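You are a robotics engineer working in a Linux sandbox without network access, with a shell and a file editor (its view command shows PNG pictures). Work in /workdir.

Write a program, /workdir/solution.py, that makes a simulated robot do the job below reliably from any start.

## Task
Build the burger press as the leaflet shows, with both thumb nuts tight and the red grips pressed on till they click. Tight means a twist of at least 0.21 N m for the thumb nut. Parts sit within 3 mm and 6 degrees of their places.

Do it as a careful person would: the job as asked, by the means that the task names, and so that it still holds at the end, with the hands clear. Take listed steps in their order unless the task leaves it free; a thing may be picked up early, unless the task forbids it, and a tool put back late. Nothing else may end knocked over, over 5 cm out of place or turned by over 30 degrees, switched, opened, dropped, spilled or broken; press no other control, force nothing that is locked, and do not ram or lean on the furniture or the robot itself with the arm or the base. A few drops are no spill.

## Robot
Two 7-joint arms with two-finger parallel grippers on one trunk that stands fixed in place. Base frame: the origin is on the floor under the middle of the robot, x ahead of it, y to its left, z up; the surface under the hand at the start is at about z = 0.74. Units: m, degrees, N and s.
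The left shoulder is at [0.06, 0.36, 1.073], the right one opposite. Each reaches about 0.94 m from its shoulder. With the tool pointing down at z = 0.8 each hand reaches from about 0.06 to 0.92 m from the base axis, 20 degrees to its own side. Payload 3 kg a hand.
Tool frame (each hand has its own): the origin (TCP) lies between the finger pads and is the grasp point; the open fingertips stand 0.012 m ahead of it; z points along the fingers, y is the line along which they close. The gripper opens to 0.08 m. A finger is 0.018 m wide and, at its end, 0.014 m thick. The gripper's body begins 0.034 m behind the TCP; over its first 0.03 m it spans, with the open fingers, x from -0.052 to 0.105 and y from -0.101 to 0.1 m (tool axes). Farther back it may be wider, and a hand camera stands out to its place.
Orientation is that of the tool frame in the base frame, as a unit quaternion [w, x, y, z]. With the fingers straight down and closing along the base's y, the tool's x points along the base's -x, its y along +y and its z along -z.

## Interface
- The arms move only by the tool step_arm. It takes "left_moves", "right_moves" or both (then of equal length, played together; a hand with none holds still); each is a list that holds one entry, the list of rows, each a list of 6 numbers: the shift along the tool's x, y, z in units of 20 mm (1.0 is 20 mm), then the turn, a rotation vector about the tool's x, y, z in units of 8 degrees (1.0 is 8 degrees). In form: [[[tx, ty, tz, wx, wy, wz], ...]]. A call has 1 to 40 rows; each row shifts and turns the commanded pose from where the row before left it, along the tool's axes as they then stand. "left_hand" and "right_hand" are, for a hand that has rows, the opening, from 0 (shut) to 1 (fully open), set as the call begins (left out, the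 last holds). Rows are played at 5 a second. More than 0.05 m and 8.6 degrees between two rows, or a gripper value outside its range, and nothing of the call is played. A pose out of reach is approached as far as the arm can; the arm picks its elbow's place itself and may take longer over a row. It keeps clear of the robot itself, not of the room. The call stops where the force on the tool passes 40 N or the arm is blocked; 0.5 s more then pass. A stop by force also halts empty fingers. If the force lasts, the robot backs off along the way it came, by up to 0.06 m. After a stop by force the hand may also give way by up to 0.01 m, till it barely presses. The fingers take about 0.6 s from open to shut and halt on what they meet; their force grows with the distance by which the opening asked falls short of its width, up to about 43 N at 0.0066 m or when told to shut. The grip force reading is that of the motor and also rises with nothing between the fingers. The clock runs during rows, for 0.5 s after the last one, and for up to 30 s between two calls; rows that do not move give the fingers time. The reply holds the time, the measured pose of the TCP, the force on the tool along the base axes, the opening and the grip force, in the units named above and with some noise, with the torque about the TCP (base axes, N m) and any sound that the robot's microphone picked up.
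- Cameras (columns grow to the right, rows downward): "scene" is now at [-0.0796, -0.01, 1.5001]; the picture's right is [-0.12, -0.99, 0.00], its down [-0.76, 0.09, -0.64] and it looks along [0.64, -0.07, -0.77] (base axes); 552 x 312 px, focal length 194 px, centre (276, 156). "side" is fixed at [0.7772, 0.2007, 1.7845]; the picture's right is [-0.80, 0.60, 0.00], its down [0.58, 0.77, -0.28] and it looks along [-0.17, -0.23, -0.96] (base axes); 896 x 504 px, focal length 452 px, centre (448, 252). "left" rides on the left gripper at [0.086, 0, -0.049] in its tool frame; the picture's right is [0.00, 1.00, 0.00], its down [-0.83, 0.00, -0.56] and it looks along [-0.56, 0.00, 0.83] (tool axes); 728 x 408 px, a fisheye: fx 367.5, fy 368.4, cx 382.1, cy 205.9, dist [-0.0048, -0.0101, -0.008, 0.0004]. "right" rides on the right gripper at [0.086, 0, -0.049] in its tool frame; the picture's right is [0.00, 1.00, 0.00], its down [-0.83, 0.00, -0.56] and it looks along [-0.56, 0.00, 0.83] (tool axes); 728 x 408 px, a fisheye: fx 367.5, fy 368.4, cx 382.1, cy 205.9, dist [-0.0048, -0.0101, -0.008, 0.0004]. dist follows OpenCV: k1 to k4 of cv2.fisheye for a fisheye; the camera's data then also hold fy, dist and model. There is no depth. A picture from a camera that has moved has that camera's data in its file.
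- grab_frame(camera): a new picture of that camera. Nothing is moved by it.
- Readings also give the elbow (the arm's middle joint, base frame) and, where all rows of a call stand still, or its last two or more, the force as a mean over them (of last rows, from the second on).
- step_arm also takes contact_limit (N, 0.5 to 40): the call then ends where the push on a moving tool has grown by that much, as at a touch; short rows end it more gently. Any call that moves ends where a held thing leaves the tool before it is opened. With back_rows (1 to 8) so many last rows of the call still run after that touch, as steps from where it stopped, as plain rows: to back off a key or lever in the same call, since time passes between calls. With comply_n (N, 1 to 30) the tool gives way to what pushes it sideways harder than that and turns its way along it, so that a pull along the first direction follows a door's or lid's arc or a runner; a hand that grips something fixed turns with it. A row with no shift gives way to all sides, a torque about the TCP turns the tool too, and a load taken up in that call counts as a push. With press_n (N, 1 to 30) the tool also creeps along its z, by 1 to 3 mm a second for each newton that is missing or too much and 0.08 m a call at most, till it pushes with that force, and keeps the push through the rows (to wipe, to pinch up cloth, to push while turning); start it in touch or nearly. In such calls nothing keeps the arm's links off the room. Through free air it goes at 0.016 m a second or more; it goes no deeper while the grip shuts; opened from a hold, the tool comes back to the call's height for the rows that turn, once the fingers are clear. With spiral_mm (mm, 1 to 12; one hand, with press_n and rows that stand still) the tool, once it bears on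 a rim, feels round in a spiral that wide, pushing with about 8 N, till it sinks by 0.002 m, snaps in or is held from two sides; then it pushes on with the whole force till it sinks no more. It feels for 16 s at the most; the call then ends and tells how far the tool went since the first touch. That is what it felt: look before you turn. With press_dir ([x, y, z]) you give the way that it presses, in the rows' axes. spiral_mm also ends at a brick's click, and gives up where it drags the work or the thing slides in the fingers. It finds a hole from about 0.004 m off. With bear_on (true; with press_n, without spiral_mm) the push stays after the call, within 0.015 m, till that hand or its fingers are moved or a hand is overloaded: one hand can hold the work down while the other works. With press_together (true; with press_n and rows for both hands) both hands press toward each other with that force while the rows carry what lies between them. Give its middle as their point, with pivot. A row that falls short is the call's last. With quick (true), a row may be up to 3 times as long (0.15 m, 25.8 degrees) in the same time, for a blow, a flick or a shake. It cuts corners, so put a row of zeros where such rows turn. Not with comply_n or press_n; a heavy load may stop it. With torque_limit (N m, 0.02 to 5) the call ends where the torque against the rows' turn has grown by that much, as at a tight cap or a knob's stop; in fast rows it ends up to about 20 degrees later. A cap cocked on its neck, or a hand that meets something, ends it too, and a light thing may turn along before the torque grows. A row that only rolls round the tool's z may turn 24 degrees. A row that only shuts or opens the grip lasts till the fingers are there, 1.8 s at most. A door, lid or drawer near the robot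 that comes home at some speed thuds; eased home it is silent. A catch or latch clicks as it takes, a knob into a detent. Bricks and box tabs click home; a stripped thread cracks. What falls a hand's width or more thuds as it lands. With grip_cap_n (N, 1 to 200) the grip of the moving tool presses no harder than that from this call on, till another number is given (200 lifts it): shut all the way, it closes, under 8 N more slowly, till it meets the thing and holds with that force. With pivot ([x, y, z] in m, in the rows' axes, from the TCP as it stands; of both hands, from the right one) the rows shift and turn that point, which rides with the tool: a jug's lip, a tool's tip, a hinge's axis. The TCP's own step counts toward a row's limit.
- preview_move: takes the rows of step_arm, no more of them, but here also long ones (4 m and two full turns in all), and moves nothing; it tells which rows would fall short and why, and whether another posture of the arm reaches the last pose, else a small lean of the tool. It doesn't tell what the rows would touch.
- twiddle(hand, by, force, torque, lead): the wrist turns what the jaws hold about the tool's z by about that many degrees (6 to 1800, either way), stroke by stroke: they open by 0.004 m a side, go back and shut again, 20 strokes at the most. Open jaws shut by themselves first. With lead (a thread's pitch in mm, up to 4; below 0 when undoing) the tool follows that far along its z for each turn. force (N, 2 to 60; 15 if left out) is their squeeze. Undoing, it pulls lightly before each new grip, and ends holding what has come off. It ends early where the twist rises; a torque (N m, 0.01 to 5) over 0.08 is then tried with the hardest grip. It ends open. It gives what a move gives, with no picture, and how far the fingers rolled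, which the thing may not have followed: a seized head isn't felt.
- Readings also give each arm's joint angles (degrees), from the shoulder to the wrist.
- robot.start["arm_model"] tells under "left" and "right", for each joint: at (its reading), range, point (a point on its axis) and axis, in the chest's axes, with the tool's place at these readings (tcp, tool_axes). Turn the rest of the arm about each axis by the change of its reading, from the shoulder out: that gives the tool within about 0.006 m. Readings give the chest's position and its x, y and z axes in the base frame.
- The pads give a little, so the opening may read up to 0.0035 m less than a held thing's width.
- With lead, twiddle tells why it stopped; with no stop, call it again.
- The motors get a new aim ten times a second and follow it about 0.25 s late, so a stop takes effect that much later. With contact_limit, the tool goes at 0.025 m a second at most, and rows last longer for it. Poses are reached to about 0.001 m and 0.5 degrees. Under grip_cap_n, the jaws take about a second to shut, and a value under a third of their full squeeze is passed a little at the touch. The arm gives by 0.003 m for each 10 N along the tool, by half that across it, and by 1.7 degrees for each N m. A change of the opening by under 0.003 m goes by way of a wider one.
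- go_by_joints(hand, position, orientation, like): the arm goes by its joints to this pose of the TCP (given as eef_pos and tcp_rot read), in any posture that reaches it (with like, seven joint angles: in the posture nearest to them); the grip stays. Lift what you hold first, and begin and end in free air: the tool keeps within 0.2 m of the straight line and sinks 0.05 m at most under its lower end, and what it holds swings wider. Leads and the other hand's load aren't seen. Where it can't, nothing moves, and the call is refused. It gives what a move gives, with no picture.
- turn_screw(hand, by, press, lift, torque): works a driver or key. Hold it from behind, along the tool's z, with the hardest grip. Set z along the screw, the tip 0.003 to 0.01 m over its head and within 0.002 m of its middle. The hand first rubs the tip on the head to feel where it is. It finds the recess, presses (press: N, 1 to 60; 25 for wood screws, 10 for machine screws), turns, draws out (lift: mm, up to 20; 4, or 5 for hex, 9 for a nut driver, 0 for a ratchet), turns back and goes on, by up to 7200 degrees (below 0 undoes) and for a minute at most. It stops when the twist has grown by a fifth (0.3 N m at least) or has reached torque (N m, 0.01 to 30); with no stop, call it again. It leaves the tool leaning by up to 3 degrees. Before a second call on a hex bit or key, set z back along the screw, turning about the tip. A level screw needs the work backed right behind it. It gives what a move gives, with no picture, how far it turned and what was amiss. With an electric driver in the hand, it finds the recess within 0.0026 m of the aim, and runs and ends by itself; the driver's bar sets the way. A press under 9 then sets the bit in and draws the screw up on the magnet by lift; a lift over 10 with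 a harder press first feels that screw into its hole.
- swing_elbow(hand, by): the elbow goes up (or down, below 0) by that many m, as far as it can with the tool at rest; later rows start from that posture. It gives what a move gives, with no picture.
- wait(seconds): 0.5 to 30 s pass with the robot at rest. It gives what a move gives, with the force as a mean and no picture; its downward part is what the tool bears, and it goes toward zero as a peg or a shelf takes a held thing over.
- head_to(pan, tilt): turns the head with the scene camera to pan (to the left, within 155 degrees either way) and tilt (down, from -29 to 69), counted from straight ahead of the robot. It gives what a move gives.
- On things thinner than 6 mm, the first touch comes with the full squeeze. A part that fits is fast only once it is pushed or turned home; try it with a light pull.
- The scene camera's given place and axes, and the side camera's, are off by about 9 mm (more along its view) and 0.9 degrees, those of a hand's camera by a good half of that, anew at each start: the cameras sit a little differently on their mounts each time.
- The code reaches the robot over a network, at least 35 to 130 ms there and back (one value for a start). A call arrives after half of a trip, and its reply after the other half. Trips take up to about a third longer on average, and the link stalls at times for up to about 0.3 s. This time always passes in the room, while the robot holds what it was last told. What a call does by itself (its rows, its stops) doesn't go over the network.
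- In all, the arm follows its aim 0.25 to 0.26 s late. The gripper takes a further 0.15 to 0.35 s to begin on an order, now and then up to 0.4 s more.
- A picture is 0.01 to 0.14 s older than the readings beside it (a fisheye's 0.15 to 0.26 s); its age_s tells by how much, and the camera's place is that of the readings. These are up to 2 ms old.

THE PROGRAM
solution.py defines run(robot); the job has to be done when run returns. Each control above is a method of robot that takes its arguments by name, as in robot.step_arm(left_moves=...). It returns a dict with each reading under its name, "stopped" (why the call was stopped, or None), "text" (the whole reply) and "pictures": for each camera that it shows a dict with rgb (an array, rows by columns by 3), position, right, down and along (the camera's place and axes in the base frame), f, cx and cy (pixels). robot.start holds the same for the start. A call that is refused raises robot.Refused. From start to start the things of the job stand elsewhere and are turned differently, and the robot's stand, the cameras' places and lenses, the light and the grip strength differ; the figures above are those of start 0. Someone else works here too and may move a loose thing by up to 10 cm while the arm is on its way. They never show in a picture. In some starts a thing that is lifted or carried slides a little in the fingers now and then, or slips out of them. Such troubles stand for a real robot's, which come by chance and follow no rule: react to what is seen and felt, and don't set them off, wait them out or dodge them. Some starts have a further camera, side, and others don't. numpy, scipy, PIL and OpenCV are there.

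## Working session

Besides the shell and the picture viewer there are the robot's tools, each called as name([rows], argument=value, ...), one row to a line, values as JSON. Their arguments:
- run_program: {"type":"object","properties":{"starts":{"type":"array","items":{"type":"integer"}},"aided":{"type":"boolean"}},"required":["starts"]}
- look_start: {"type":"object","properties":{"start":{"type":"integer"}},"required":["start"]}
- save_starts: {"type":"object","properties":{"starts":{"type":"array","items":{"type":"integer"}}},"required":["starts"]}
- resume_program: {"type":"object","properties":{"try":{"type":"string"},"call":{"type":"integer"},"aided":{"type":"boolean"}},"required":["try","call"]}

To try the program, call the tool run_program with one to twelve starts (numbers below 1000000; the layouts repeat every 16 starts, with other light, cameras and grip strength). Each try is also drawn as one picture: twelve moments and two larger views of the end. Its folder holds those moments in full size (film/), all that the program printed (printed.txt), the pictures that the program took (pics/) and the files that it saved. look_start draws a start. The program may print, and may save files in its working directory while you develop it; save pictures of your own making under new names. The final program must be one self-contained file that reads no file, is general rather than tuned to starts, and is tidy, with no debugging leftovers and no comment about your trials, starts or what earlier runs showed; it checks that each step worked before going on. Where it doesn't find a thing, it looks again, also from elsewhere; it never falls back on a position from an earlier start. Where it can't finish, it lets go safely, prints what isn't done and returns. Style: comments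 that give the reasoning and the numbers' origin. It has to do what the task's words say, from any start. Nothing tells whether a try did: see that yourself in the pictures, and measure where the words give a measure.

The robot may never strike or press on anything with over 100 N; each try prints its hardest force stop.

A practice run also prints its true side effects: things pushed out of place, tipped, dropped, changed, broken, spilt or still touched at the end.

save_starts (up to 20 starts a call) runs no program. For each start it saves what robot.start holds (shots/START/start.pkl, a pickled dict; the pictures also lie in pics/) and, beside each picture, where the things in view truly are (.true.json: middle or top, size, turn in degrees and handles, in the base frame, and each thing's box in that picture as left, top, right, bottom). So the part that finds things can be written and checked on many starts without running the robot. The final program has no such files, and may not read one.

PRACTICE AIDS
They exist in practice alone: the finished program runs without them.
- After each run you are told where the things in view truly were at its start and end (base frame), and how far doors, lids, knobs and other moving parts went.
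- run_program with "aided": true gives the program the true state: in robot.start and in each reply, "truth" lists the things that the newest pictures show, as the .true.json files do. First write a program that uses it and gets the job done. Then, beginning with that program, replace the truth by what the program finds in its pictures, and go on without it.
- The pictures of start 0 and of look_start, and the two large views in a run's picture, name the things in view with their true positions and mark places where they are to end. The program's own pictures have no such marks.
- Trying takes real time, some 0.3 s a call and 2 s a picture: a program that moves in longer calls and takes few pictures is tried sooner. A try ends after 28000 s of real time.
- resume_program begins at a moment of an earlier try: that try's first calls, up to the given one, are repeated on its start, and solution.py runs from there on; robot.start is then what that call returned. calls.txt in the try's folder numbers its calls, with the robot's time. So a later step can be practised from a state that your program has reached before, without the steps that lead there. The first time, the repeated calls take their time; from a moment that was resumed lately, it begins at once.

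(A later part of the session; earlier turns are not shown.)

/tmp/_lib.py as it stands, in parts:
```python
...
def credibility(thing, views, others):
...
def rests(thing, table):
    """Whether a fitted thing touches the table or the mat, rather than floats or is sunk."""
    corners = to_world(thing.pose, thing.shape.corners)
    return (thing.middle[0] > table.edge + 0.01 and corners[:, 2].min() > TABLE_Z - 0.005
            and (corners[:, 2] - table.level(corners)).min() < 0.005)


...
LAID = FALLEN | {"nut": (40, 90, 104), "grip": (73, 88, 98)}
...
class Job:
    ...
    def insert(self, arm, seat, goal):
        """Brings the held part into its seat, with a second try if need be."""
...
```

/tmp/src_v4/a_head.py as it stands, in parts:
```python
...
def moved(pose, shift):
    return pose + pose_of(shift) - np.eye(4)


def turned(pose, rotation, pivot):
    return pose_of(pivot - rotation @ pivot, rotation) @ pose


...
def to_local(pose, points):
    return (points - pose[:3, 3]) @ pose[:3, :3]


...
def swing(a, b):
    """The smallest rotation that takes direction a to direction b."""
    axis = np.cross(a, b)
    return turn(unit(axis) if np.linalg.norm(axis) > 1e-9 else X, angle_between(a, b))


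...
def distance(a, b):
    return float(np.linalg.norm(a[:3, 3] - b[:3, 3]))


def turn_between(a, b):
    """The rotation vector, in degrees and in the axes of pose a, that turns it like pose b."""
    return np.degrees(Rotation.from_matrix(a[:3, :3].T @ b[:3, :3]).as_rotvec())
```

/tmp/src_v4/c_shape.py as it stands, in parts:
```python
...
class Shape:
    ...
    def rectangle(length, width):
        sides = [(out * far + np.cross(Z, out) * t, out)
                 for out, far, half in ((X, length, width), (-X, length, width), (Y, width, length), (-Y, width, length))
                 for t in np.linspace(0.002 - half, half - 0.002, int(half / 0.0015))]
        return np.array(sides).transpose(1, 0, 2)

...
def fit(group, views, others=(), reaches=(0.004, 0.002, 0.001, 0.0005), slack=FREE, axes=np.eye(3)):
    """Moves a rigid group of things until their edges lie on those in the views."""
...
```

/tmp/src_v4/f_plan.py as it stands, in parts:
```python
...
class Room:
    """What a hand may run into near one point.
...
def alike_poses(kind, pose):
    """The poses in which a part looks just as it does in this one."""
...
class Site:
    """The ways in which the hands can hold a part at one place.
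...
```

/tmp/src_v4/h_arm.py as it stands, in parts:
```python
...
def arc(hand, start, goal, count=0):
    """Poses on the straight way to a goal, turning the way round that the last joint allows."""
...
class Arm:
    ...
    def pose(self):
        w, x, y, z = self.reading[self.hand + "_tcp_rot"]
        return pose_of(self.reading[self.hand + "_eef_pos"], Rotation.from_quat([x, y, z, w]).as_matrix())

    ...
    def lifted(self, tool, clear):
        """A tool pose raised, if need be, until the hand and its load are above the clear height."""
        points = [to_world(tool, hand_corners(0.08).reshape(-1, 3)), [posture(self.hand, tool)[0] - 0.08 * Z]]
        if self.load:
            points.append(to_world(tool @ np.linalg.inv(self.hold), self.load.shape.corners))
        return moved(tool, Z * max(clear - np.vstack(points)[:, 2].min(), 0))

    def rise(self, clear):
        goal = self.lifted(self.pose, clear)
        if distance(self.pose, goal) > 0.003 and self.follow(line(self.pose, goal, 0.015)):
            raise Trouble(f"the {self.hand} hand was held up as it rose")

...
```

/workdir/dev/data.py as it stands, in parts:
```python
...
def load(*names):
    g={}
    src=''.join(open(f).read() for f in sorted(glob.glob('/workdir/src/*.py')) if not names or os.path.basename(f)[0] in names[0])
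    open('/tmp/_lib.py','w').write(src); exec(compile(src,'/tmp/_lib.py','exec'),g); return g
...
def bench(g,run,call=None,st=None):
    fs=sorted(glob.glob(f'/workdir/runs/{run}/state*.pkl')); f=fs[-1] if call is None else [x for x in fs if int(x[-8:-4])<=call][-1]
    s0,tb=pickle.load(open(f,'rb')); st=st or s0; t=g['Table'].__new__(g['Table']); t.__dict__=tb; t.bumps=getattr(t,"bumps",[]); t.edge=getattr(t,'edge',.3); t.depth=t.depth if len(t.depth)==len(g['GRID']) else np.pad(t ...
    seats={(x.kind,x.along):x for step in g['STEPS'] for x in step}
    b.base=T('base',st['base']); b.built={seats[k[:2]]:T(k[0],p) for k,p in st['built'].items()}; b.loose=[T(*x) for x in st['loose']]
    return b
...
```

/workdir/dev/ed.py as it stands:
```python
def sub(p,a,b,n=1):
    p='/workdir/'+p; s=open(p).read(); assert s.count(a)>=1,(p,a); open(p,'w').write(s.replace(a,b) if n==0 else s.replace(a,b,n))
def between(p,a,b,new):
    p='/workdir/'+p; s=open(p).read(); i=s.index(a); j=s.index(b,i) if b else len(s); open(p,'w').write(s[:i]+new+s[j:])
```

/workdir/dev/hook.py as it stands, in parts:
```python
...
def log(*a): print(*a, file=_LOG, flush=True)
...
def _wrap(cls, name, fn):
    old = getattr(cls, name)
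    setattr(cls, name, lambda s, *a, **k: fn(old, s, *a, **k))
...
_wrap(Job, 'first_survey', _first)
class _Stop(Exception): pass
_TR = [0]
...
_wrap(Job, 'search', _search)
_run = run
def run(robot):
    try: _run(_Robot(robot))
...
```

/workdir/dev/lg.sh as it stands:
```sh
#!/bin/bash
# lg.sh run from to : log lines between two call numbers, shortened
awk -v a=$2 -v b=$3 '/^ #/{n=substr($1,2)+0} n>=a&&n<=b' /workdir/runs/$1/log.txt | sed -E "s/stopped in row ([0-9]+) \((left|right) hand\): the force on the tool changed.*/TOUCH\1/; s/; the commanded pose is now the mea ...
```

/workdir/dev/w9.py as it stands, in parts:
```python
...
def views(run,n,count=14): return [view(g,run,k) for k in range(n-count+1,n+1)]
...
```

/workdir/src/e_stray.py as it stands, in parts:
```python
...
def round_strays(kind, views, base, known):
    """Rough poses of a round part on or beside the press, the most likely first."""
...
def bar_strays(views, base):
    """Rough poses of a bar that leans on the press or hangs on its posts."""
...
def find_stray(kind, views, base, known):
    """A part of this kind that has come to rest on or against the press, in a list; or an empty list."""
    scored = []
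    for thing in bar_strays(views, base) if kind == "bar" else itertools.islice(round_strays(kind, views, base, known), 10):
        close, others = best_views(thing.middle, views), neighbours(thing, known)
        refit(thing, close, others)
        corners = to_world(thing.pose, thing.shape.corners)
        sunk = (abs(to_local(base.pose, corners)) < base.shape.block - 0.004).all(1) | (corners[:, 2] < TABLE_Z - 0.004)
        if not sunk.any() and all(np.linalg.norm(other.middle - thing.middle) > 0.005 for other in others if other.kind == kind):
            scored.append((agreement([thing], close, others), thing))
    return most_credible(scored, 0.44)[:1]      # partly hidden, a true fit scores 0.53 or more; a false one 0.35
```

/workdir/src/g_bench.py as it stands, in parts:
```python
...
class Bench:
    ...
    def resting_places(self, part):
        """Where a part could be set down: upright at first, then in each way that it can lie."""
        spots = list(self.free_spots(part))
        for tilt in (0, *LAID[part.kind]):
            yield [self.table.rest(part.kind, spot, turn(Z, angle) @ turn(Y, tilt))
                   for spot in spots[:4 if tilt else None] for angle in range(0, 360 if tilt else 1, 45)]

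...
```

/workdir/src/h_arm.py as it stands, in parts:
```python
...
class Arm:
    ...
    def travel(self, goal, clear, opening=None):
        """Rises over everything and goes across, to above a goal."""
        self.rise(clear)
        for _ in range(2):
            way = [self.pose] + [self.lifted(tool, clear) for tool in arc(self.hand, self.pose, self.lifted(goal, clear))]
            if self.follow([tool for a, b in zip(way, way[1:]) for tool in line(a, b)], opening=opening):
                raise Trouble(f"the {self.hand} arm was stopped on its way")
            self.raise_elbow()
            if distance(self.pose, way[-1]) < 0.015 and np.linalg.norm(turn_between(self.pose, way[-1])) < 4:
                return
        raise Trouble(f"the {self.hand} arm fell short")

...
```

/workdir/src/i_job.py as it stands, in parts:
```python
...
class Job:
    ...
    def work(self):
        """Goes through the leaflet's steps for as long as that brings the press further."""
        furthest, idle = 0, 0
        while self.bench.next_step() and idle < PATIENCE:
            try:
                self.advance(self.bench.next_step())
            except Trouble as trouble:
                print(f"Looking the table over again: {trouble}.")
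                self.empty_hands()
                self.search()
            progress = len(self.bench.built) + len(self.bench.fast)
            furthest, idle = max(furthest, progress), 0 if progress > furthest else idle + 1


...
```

```bash
cd /workdir; awk '/^ #/{n=substr($1,2)+0} n>=633&&n<=668' runs/024_start98/log.txt | grep "^ #" | cut -c1-150 | grep -v "^ #6[56][0-9].*left_hand': 1" ; ls runs/024_start98 | grep -v "pkl" ; python3 - <<'E'
import sys; sys.path.insert(0,'/workdir/dev')
import pickle
for k in (188,189,190,191,192,193):
    d,st,tr=pickle.load(open(f'/workdir/runs/024_start98/v{k:03d}.pkl','rb'))
    print(k,[(x['name'][:5],x['centre'],x['yaw']) for x in tr if x['name'] in('press base','thumb nut')])
E
bash dev/lg.sh 024_start94 565 625 170 | grep -v "left_hand 1 right_hand 1" | grep "PLAN\|BASE\|TOUCH\|LOOSE\|STOCK\|SEAT" | head -20
```

```text
 #633 1148.2 r 20 {'right_hand': 0.64} [0.6444, -0.4364, 0.9754] F [0.5, 0.1, -0.4] w 0.0509 j [99, -24, 78, -90] 
 #634 1150.6 r swing_elbow {'by': 0.25} [0.6445, -0.4357, 0.976] F [-0.1, 0.5, -0.5] w 0.0509 j [98, 40, 86, -132] right hand out of reach, approached
 #635 1155.0 r 19 {'contact_limit': 6} [0.6443, -0.4388, 0.8826] F [0.2, 0.9, 0.3] w 0.0509 j [98, 38, 79, -138] 
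 #638 1159.1 r 11 {'contact_limit': 6} [0.6374, -0.395, 0.8572] F [-0.9, -0.2, 0.5] w 0.0509 j [102, 41, 74, -139] 
 #641 1161.9 r 2 {'right_hand': 0.0} [0.6378, -0.3955, 0.8569] F [1.6, -0.4, -1.3] w 0.0313 j [103, 42, 73, -139] 
 #642 1164.3 r 9  [0.6373, -0.396, 0.9781] F [-0.4, -0.6, 0.4] w 0.0303 j [103, 43, 82, -132] 
 #643 1169.0 r 20  [0.4814, -0.1694, 0.9258] F [-0.5, 0.1, -0.5] w 0.0302 j [135, 34, 58, 18] 
 #644 1170.2 r 3 {'right_hand': 0.48} [0.4583, -0.1353, 0.9143] F [-0.2, 0.3, 0.1] w 0.0383 j [136, 31, 56, 45] heard: thud
 #646 1174.3 r 2 {'right_hand': 0.0} [0.4586, -0.1352, 0.9145] F [0.5, -0.9, -0.5] w 0.0 j [136, 31, 56, 44] 
 #647 1175.2 l 1  [0.4198, 0.5003, 1.0791] F [-0.6, 0.3, 0.2] w 0.0798 j [146, 12, 64, -32] 
 #648 1178.6 r 10  [0.4194, -0.5177, 1.0785] F [0.7, -0.5, 0.3] w 0.0 j [145, -1, 62, -23] 
 #649 1181.2 l 10 {'left_hand': 1, 'right_hand': 1} [0.3818, 0.2424, 1.0733] F [0.0, 0.4, -0.7] w 0.0798 j [148, 28, 77, -6] 
calls.txt
film
film.png
log.txt
pics
printed.txt
solution.py
188 [('press', [0.638, -0.27, 0.815], -90.0)]
189 [('press', [0.638, -0.27, 0.815], -90.0)]
190 [('press', [0.638, -0.27, 0.815], -90.0)]
191 [('press', [0.631, -0.321, 0.815], -86.0)]
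192 [('press', [0.631, -0.321, 0.815], -86.0)]
193 [('press', [0.631, -0.321, 0.815], -86.0)]
 BASE v171 True moved [-7.5 -2.9 .0] [-.0 .0 2.3] agr .54 ERR [-.3 .6 .5] tilt .0/0
STOCK v171 missing 7s ba52-18 gr69-20 gr83-39 nu49-37/15 gr45-42 nu569/89
PLAN call 567 nut [49.3 -37.2 75.1] .125 right cost 2.5 3.5s tilt 3 pitch 16 at [.0 .0 19.0] open .051 drag .000 goal [46.4 -7.3 85.9]
 LOOSE v172 nut moved [-.1 .6 -.0] cred .60 
 LOOSE v173 nut moved [.0 -.1 .1] cred .49 
 #584 r 10 cl 6 [.464 -.0728 .8775] F [.5 -.4 -.7] w .0309 TOUCH10 M [-.0 -.2 2.0] [.1 -.0 .0]
 BASE v177 True moved [.4 -.3 .9] [-5.6 2.2 -.1] agr .59 ERR [-.9 -.6 1.0] tilt 6.0/6
 SEATED v177 nut .125 True [-1.0 -.4 7.7] agr .56 
PLAN call 595 nut [56.3 8.9 76.7] -.125 left cost 7.2 6.2s tilt 41 pitch -48 at [.0 .0 16.0] open .051 drag .000 goal [56.8 -29.6 86.4]
 LOOSE v178 nut moved [.7 -.2 -.0] cred .77 
 LOOSE v179 nut moved [-.2 .1 -.2] cred .51 
 #614 l 10 cl 6 [.5693 -.2953 .8783] F [-.3 -.7 .5] w .0307 stopped in row 10 (left hand) TOUCH M [.2 -1.5 1.5] [.0 -.0 .1]
 BASE v183 True moved [4.5 .9 -1.2] [-.5 .3 -1.8] agr .56 ERR [-1.4 -.2 -.2] tilt 6.6/6
 SEATED v183 nut -.125 True [-.7 -.5 7.2] agr .65 
PLAN call 625 grip [45.1 -42.2 75.6] .0 right cost 2.0 4.9s tilt 8 pitch 8 at [.0 .0 25.0] open .056 drag .000 goal [51.0 -18.5 86.0]
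```

```bash
cd /workdir; awk 'length>120{print FILENAME":"FNR": "$0}' src/*.py; sed -n 1,22p src/a_head.py; cat dev/build.sh
```

```text
src/c_shape.py:64:                  for out, far, half in ((X, length, width), (-X, length, width), (Y, width, length), (-Y, width, length))
src/e_stray.py:99:     for thing in bar_strays(views, base) if kind == "bar" else itertools.islice(round_strays(kind, views, base, known), 10):
src/e_stray.py:104:         if not sunk.any() and all(np.linalg.norm(other.middle - thing.middle) > 0.005 for other in others if other.kind == kind):
src/f_plan.py:131:     lines = np.outer(np.linspace(low, high, 100), Z) + X * tool[0, 3] * (kind == "bar") + Y * [[[width / 2]], [[-width / 2]]]
src/f_plan.py:155:     for pitch, roll, aside in itertools.product(range(-24, 25, 8), (-10, -8, -5, 0, 5, 8, 10), np.linspace(-0.135, 0.135, 11)):
src/f_plan.py:205:                 tool, cost = moved(self.tools[hold, index], approach.drag), bounds[index] + 50 * np.linalg.norm(approach.drag)
src/g_bench.py:153:         return Site(alike_poses(thing.kind, thing.pose), holds, approaches, Room(self.table, others + [thing], thing.middle), rise)
src/h_arm.py:36:         ends.append(np.r_[pose[:3, 3], np.degrees([*Rotation.from_matrix(lean).as_rotvec(), np.arctan2(flat[1, 0], flat[0, 0])])])
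src/h_arm.py:127:             way = [self.pose] + [self.lifted(tool, clear) for tool in arc(self.hand, self.pose, self.lifted(goal, clear))]
src/i_job.py:91:         if (not hidden and credibility(part, views[-1:], others) < 0.27) or np.linalg.norm(part.middle - before) > 0.008:
src/i_job.py:171:         side, square = (held[:3, 1], Y * np.sign(held[1, 1])) if part.kind == "bar" else (held[:3, 2], held[:3, 2] * [1, 0, 1])
src/i_job.py:216:                 fit([thing], [view], bench.press + [part], (0.0015, 0.001, 0.0005), (0.001, 0.001, 1e-5, 0.01, 0.01, 1), goal[:3, :3])
src/i_job.py:384:             places = itertools.chain([[arm.source] if rests(arm.source, bench.table) else []], bench.resting_places(part))
"""Builds the burger press: discs, rings, plungers, tubes, bar, thumb nuts, grips.

The two hand cameras first survey the table, which also calibrates them.  Every part is then
found by fitting its outline to the pictures.  Each is looked at again before it is picked up,
measured in the fingers, set down by touch, and checked in its place afterwards.
Units are metres, newtons and degrees; a pose is a 4 x 4 matrix.
"""
import collections
import contextlib
import functools
import itertools

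import cv2
import numpy as np
from scipy import linalg, ndimage
from scipy.optimize import least_squares, linear_sum_assignment
from scipy.spatial.transform import Rotation

HANDS = ("left", "right")
X, Y, Z = np.eye(3)


#!/bin/bash
# build.sh            -> clean solution.py ;  build.sh "skip=1,troubles=3" -> with logging hook
cd /workdir; cat src/*.py > solution.py
if [ $# -gt 0 ]; then echo "DEV = dict($1)" >> solution.py; cat dev/hook.py >> solution.py; fi
python3 -m py_compile solution.py && wc -l solution.py; rm -rf __pycache__
```

```bash
cd /workdir; sed -n 75,233p src/f_plan.py
```

```text
    """

    def __init__(self, table, things, point):
        clouds = [to_world(thing.pose, thing.shape.surface) for thing in things] + [table.clutter]
        clouds = [cloud[np.linalg.norm(cloud - point, axis=1) < 0.34] for cloud in clouds]
        self.table, self.points, self.count = table, np.vstack(clouds), len(clouds)
        self.owner = np.repeat(np.arange(len(clouds)), [len(cloud) for cloud in clouds])

    def ground(self, tools, opening):
        """What it costs to come this close to the table or the mat."""
        corners = np.einsum("nij,bcj->nbci", tools[:, :3, :3], hand_corners(opening)) + tools[:, None, None, :3, 3]
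        gaps = (corners[..., 2] - self.table.level(corners, margin=GAP)).min(-1)
        return np.where(gaps[:, 0] < GAP, np.inf, closeness(0.6 * gaps[:, 1:]).sum(1))

    def cost(self, hand, tool, opening):
        """What it costs to come this close to the things and the clutter."""
        local = to_local(tool, self.points)
        local[:, 1] = abs(local[:, 1])
        near = (local[:, 2] < 0.022) & (local[:, 1] < 0.115) & (abs(local[:, 0] - 0.032) < 0.097)
        low, high = hand_boxes(opening)
        outside = np.maximum(np.maximum(low - local[near, None], local[near, None] - high), 0)
        gaps = np.ones(self.count)
        np.minimum.at(gaps, self.owner[near], np.sqrt((outside ** 2).sum(-1).min(1)))
        # The wrist is a drum 0.16 m long and 0.058 m in radius, and less well placed than the hand.
        wrist, hinge = posture(hand, tool)[:2]
        offsets = self.points - wrist
        offsets -= np.clip(offsets @ hinge, -0.08, 0.08)[:, None] * hinge
        lowest = wrist[2] - 0.08 * abs(hinge[2]) - MAT_Z
        wrist_gap = min(np.sqrt((offsets ** 2).sum(1).min(initial=1)), lowest) - 0.058
        # The clutter is drawn generously, so the hand may go right up to it if nothing else will do.
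        squeeze = 6 * max(1 - gaps[-1] / 0.016, 0) ** 2 if gaps[-1] > 0 else np.inf
        blocked = sum(distance(tool, bump) < 0.022 and min(abs(np.diag(tool.T @ bump)[1:3])) > 0.95
                      for bump in self.table.bumps)
        return closeness(np.r_[gaps[:-1], 0.3 * wrist_gap]).sum() + squeeze + 8 * blocked


# ---------------------------------------------------------------- choosing how to hold a part

# Where the pads may hold a part: from which height, to which, its width there, and the heights
# on its axis that the tool may aim at.
HOLDS = {"disc": (0, 0.0103, 0.052, (0.005, 0.0137, 0.015, 0.0165)),
         "ring": (0, 0.04, 0.059, (0.02, 0.03, 0.038)),
         "plunger": (0.02, 0.089, 0.0118, (0.05, 0.07, 0.083)),
         "tube": (0, 0.07, 0.02, (0.05, 0.061, 0.068)),
         "bar": (0, 0.012, 0.03, (0.0137, 0.015, 0.0165)),
         "nut": (0.006, 0.018, 0.031, (0.005, 0.008, 0.012, 0.016, 0.019)),
         "grip": (0.015, 0.026, 0.036, (0.02, 0.025))}


def width_of(kind):
    return HOLDS[kind][2]


def touch(kind, tool):
    """Over what length the pads of a tool at this pose, in a part's frame, touch the part."""
    low, high, width, _ = HOLDS[kind]
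    lines = np.outer(np.linspace(low, high, 100), Z) + X * tool[0, 3] * (kind == "bar") + Y * [[[width / 2]], [[-width / 2]]]
    x, _, z = np.moveaxis(to_local(tool, lines), -1, 0)
    return ((abs(x) < 0.007) & (z > -0.008) & (z < 0.012)).mean(1).min() * (high - low)


@functools.cache
def holds_of(kind):
    """Tool poses in a part's frame, closing square to its axis, and what each costs in firmness."""
    holds, costs = [], []
    # The bar may be held a little off its middle: the pads bear the torque of its 3.5 N.
    asides = (0, -0.015, 0.015) if kind == "bar" else (0,)
    for pitch, height, back, aside in itertools.product(range(-176, 180, 8), HOLDS[kind][3], (0, 0.005, 0.009), asides):
        rotation = turn(Y, pitch) @ DOWN
        tool = pose_of(Z * height + X * aside - back * rotation[:, 2], rotation)
        if touch(kind, tool) > 0.0055 and (back == 0 or abs(pitch) > 20):
            holds.append(tool)
            costs.append(2 * max(1 - touch(kind, tool) / 0.012, 0) + 60 * (back + abs(aside)))
    return np.array(holds), np.array(costs)


@functools.cache
def pinches():
    """Holds that do for sliding the bar: anywhere along it, even with the pads a little askew."""
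    holds, tips = [], hand_corners(width_of("bar") + 2 * PLAYS[-1])[0]
    for pitch, roll, aside in itertools.product(range(-24, 25, 8), (-10, -8, -5, 0, 5, 8, 10), np.linspace(-0.135, 0.135, 11)):
        rotation = turn(X, roll) @ turn(Y, pitch) @ DOWN
        holds.append(pose_of((aside, 0, GAP + 0.0004 - (tips @ rotation[2]).min()), rotation))
    holds, touches = np.array(holds), np.array([touch("bar", tool) for tool in holds])
    costs = 5 * (1 - touches / 0.012) + 15 * abs(holds[:, 0, 3])
    return holds[touches > 0.002], costs[touches > 0.002]


def alike_poses(kind, pose):
    """The poses in which a part looks just as it does in this one."""
    across = np.cross(Z, pose[:3, 2])
    if kind != "bar" and np.linalg.norm(across) > 0.1:      # one of them has its y axis level
        pose = pose_of(pose[:3, 3], np.column_stack([np.cross(unit(across), pose[:3, 2]), unit(across), pose[:3, 2]]))
    poses = pose @ (SPINS[::18] if kind == "bar" else SPINS)
    if kind in ENDS_ALIKE and pose[2, 2] < 0.5:
        poses = np.vstack([poses, poses @ pose_of(Z * SHAPES[kind].height, turn(X, 180))])
    return poses


# How the hand comes at a part: its opening, and how far to one side it stays, so that one finger
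# draws the part over as they close.
Approach = collections.namedtuple("Approach", "opening drag")


class Site:
    """The ways in which the hands can hold a part at one place.

    The part may be at any of the poses, and the arm has to reach up by rise from there as well.
    """

    def __init__(self, poses, holds, approaches, room, rise):
        self.poses, self.holds, self.approaches, self.room = poses, holds, approaches, room
        self.tools, self.bounds, self.solved = poses @ holds[:, None], {}, {}
        narrowest = min(approach.opening for approach in approaches)
        for hand in HANDS:
            bounds, downward = np.full(self.tools.shape[:2], np.inf), self.tools[..., 2, 2] < -0.1
            bounds[downward] = strain(hand, self.tools[downward])
            reached = np.isfinite(bounds)
            tools = self.tools[reached]
            bounds[reached] = (np.maximum(bounds[reached], strain(hand, moved(tools, Z * rise)))
                               + room.ground(tools, narrowest))
            self.bounds[hand] = bounds

    def best(self, hand, hold):
        """The lowest cost of a hold here, with the part's pose and the approach that go with it."""
        if (hand, hold) not in self.solved:
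            best, bounds = (np.inf, None, None), self.bounds[hand][hold]
            for index, approach in itertools.product(np.argsort(bounds), self.approaches):
                if bounds[index] >= best[0]:
                    break
                tool, cost = moved(self.tools[hold, index], approach.drag), bounds[index] + 50 * np.linalg.norm(approach.drag)
                cost += self.room.cost(hand, tool, approach.opening) if cost < best[0] else 0
                if cost < best[0] and np.isfinite(self.room.ground(tool[None], approach.opening)[0]):
                    best = cost, self.poses[index], approach
            self.solved[hand, hold] = best
        return self.solved[hand, hold]


# The start and the goal are the part's poses; the hold is the tool's pose in the part's frame.
Plan = collections.namedtuple("Plan", "cost hand hold approach start goal")
NO_PLAN = Plan(np.inf, None, None, None, None, None)


def plan_carry(source, target, costs):
    """The best way to pick a part up at one site so that it can be set down at the other."""
    best = NO_PLAN
    for hand in HANDS:
        bounds = source.bounds[hand].min(1) + target.bounds[hand].min(1) + costs
        for hold in np.argsort(bounds):
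            if bounds[hold] >= best.cost:
                break
            cost, start, approach = source.best(hand, hold)
            if cost + costs[hold] + target.bounds[hand][hold].min() < best.cost:
                more, goal, _ = target.best(hand, hold)
                if cost + costs[hold] + more < best.cost:
                    best = Plan(cost + costs[hold] + more, hand, source.holds[hold], approach, start, goal)
    return best
```

```bash
cd /workdir; export OMP_NUM_THREADS=1 OPENBLAS_NUM_THREADS=1
python3 - <<'E'
import sys; sys.path.insert(0,'dev')
from ed import *
sub('src/c_shape.py','''        sides = [(out * far + np.cross(Z, out) * t, out)
                 for out, far, half in ((X, length, width), (-X, length, width), (Y, width, length), (-Y, width, length))
''','''        faces = (X, length, width), (-X, length, width), (Y, width, length), (-Y, width, length)
        sides = [(out * far + np.cross(Z, out) * t, out) for out, far, half in faces
''')
sub('src/e_stray.py','''    scored = []
    for thing in bar_strays(views, base) if kind == "bar" else itertools.islice(round_strays(kind, views, base, known), 10):
''','''    guesses = bar_strays(views, base) if kind == "bar" else itertools.islice(round_strays(kind, views, base, known), 10)
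    scored = []
    for thing in guesses:
''')
sub('src/e_stray.py','''        if not sunk.any() and all(np.linalg.norm(other.middle - thing.middle) > 0.005 for other in others if other.kind == kind):
''','''        twins = [other for other in others if other.kind == kind and np.linalg.norm(other.middle - thing.middle) < 0.005]
        if not sunk.any() and not twins:
'''.replace('twins = [other for other in others if other.kind == kind and np.linalg.norm(other.middle - thing.middle) < 0.005]','twin = any(np.linalg.norm(other.middle - thing.middle) < 0.005 for other in others if other.kind == kind)').replace('twins','twin'))
sub('src/f_plan.py','''    lines = np.outer(np.linspace(low, high, 100), Z) + X * tool[0, 3] * (kind == "bar") + Y * [[[width / 2]], [[-width / 2]]]
    x, _, z = np.moveaxis(to_local(tool, lines), -1, 0)
''','''    middle = np.outer(np.linspace(low, high, 100), Z) + X * tool[0, 3] * (kind == "bar")
    x, _, z = np.moveaxis(to_local(tool, np.stack([middle + Y * width / 2, middle - Y * width / 2])), -1, 0)
''')
sub('src/f_plan.py','''    for pitch, roll, aside in itertools.product(range(-24, 25, 8), (-10, -8, -5, 0, 5, 8, 10), np.linspace(-0.135, 0.135, 11)):
''','''    pitches, rolls = range(-24, 25, 8), (-10, -8, -5, 0, 5, 8, 10)
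    for pitch, roll, aside in itertools.product(pitches, rolls, np.linspace(-0.135, 0.135, 11)):
''')
sub('src/f_plan.py','''                tool, cost = moved(self.tools[hold, index], approach.drag), bounds[index] + 50 * np.linalg.norm(approach.drag)
''','''                tool = moved(self.tools[hold, index], approach.drag)
                cost = bounds[index] + 50 * np.linalg.norm(approach.drag)
''')
sub('src/g_bench.py','''        return Site(alike_poses(thing.kind, thing.pose), holds, approaches, Room(self.table, others + [thing], thing.middle), rise)
''','''        room = Room(self.table, others + [thing], thing.middle)
        return Site(alike_poses(thing.kind, thing.pose), holds, approaches, room, rise)
''')
sub('src/h_arm.py','''        ends.append(np.r_[pose[:3, 3], np.degrees([*Rotation.from_matrix(lean).as_rotvec(), np.arctan2(flat[1, 0], flat[0, 0])])])
''','''        angles = [*Rotation.from_matrix(lean).as_rotvec(), np.arctan2(flat[1, 0], flat[0, 0])]
        ends.append(np.r_[pose[:3, 3], np.degrees(angles)])
''')
sub('src/h_arm.py','''        self.rise(clear)
        for _ in range(2):
            way = [self.pose] + [self.lifted(tool, clear) for tool in arc(self.hand, self.pose, self.lifted(goal, clear))]
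''','''        # In a wide turn of a slanting hand, the joints don't keep step, and its corners may dip.
        slanting = max(self.pose[2, 2], goal[2, 2]) > -0.87
        spare = 0.03 if slanting and np.linalg.norm(turn_between(self.pose, goal)) > 40 else 0
        self.rise(clear + spare)
        for _ in range(2):
            *across, end = arc(self.hand, self.pose, self.lifted(goal, clear))
            way = [self.pose, *(self.lifted(tool, clear + spare) for tool in across), end]
''')
sub('src/h_arm.py','''            if distance(self.pose, way[-1]) < 0.015 and np.linalg.norm(turn_between(self.pose, way[-1])) < 4:''','''            if distance(self.pose, end) < 0.015 and np.linalg.norm(turn_between(self.pose, end)) < 4:''')
sub('src/i_job.py','''        if (not hidden and credibility(part, views[-1:], others) < 0.27) or np.linalg.norm(part.middle - before) > 0.008:
''','''        gone = not hidden and credibility(part, views[-1:], others) < 0.27
        if gone or np.linalg.norm(part.middle - before) > 0.008:
''')
sub('src/i_job.py','''        side, square = (held[:3, 1], Y * np.sign(held[1, 1])) if part.kind == "bar" else (held[:3, 2], held[:3, 2] * [1, 0, 1])
        held = turned(held, swing(side, square), np.zeros(3))
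''','''        side = held[:3, 1 if part.kind == "bar" else 2]
        held = turned(held, swing(side, side * (Y if part.kind == "bar" else X + Z)), np.zeros(3))
''')
sub('src/i_job.py','''                fit([thing], [view], bench.press + [part], (0.0015, 0.001, 0.0005), (0.001, 0.001, 1e-5, 0.01, 0.01, 1), goal[:3, :3])
''','''                play = (0.001, 0.001, 1e-5, 0.01, 0.01, 1)
                fit([thing], [view], bench.press + [part], (0.0015, 0.001, 0.0005), play, goal[:3, :3])
''')
sub('src/i_job.py','''            places = itertools.chain([[arm.source] if rests(arm.source, bench.table) else []], bench.resting_places(part))
''','''            back = [arm.source] if rests(arm.source, bench.table) else []
            places = itertools.chain([back], bench.resting_places(part))
''')
E
awk 'length>120{print FILENAME":"FNR": "$0}' src/*.py; sed -n 23,81p src/a_head.py | grep -A4 "def angle_between"; (time bash dev/all.sh t11.py) 2>&1 | tail -22 | cut -c1-170
```

```text
def angle_between(a, b):
    return np.degrees(np.arccos(np.clip(unit(a) @ unit(b), -1, 1)))


def swing(a, b):
16 21s   nut .65/92 []
17 17s   grip .60/73 []
18 22s   tube .61/90 []
19 17s   grip .55/71 []
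20 20s   base .53/2 tube .62/89 []
21 15s   []
22 19s   ring .56/11 []
23 23s   []
24 21s   grip .85/140 []
25 22s   ring .55 []
26 17s   disc .80/22 []
27 28s   base .55/2 ring .57 ring .56 []
28 16s   base .57 []
29 15s   base .56 []
30 15s   base .57 []
31 19s   base .56 nut .67/43 nut .63/46 ring .53 []

real	2m40.659s
user	5m13.928s
sys	0m0.719s
```

```bash
cd /workdir; python3 - <<'E'
import sys; sys.path.insert(0,'dev')
from ed import *
sub('src/i_job.py','''    except Trouble as trouble:
        print(f"Giving up: {trouble}.")
''','''    except Exception as error:      # whatever has gone wrong, the hands are to end empty and clear
        print(f"Giving up: {error}.")
''')
sub('dev/hook.py','class _Stop(Exception)','class _Stop(BaseException)')
sub('dev/hook.py','_run = run\n','''def _tb(old, s):
    try: old(s)
    except Exception: log(traceback.format_exc()); raise
_wrap(Job, 'work', _tb); _wrap(Job, 'first_survey', _tb)
_run = run
''')
E
bash dev/build.sh "troubles=40"; df -h /workdir | tail -1
```

```text
2238 solution.py
/dev/vda        252G  8.6G   73G  11% /
```

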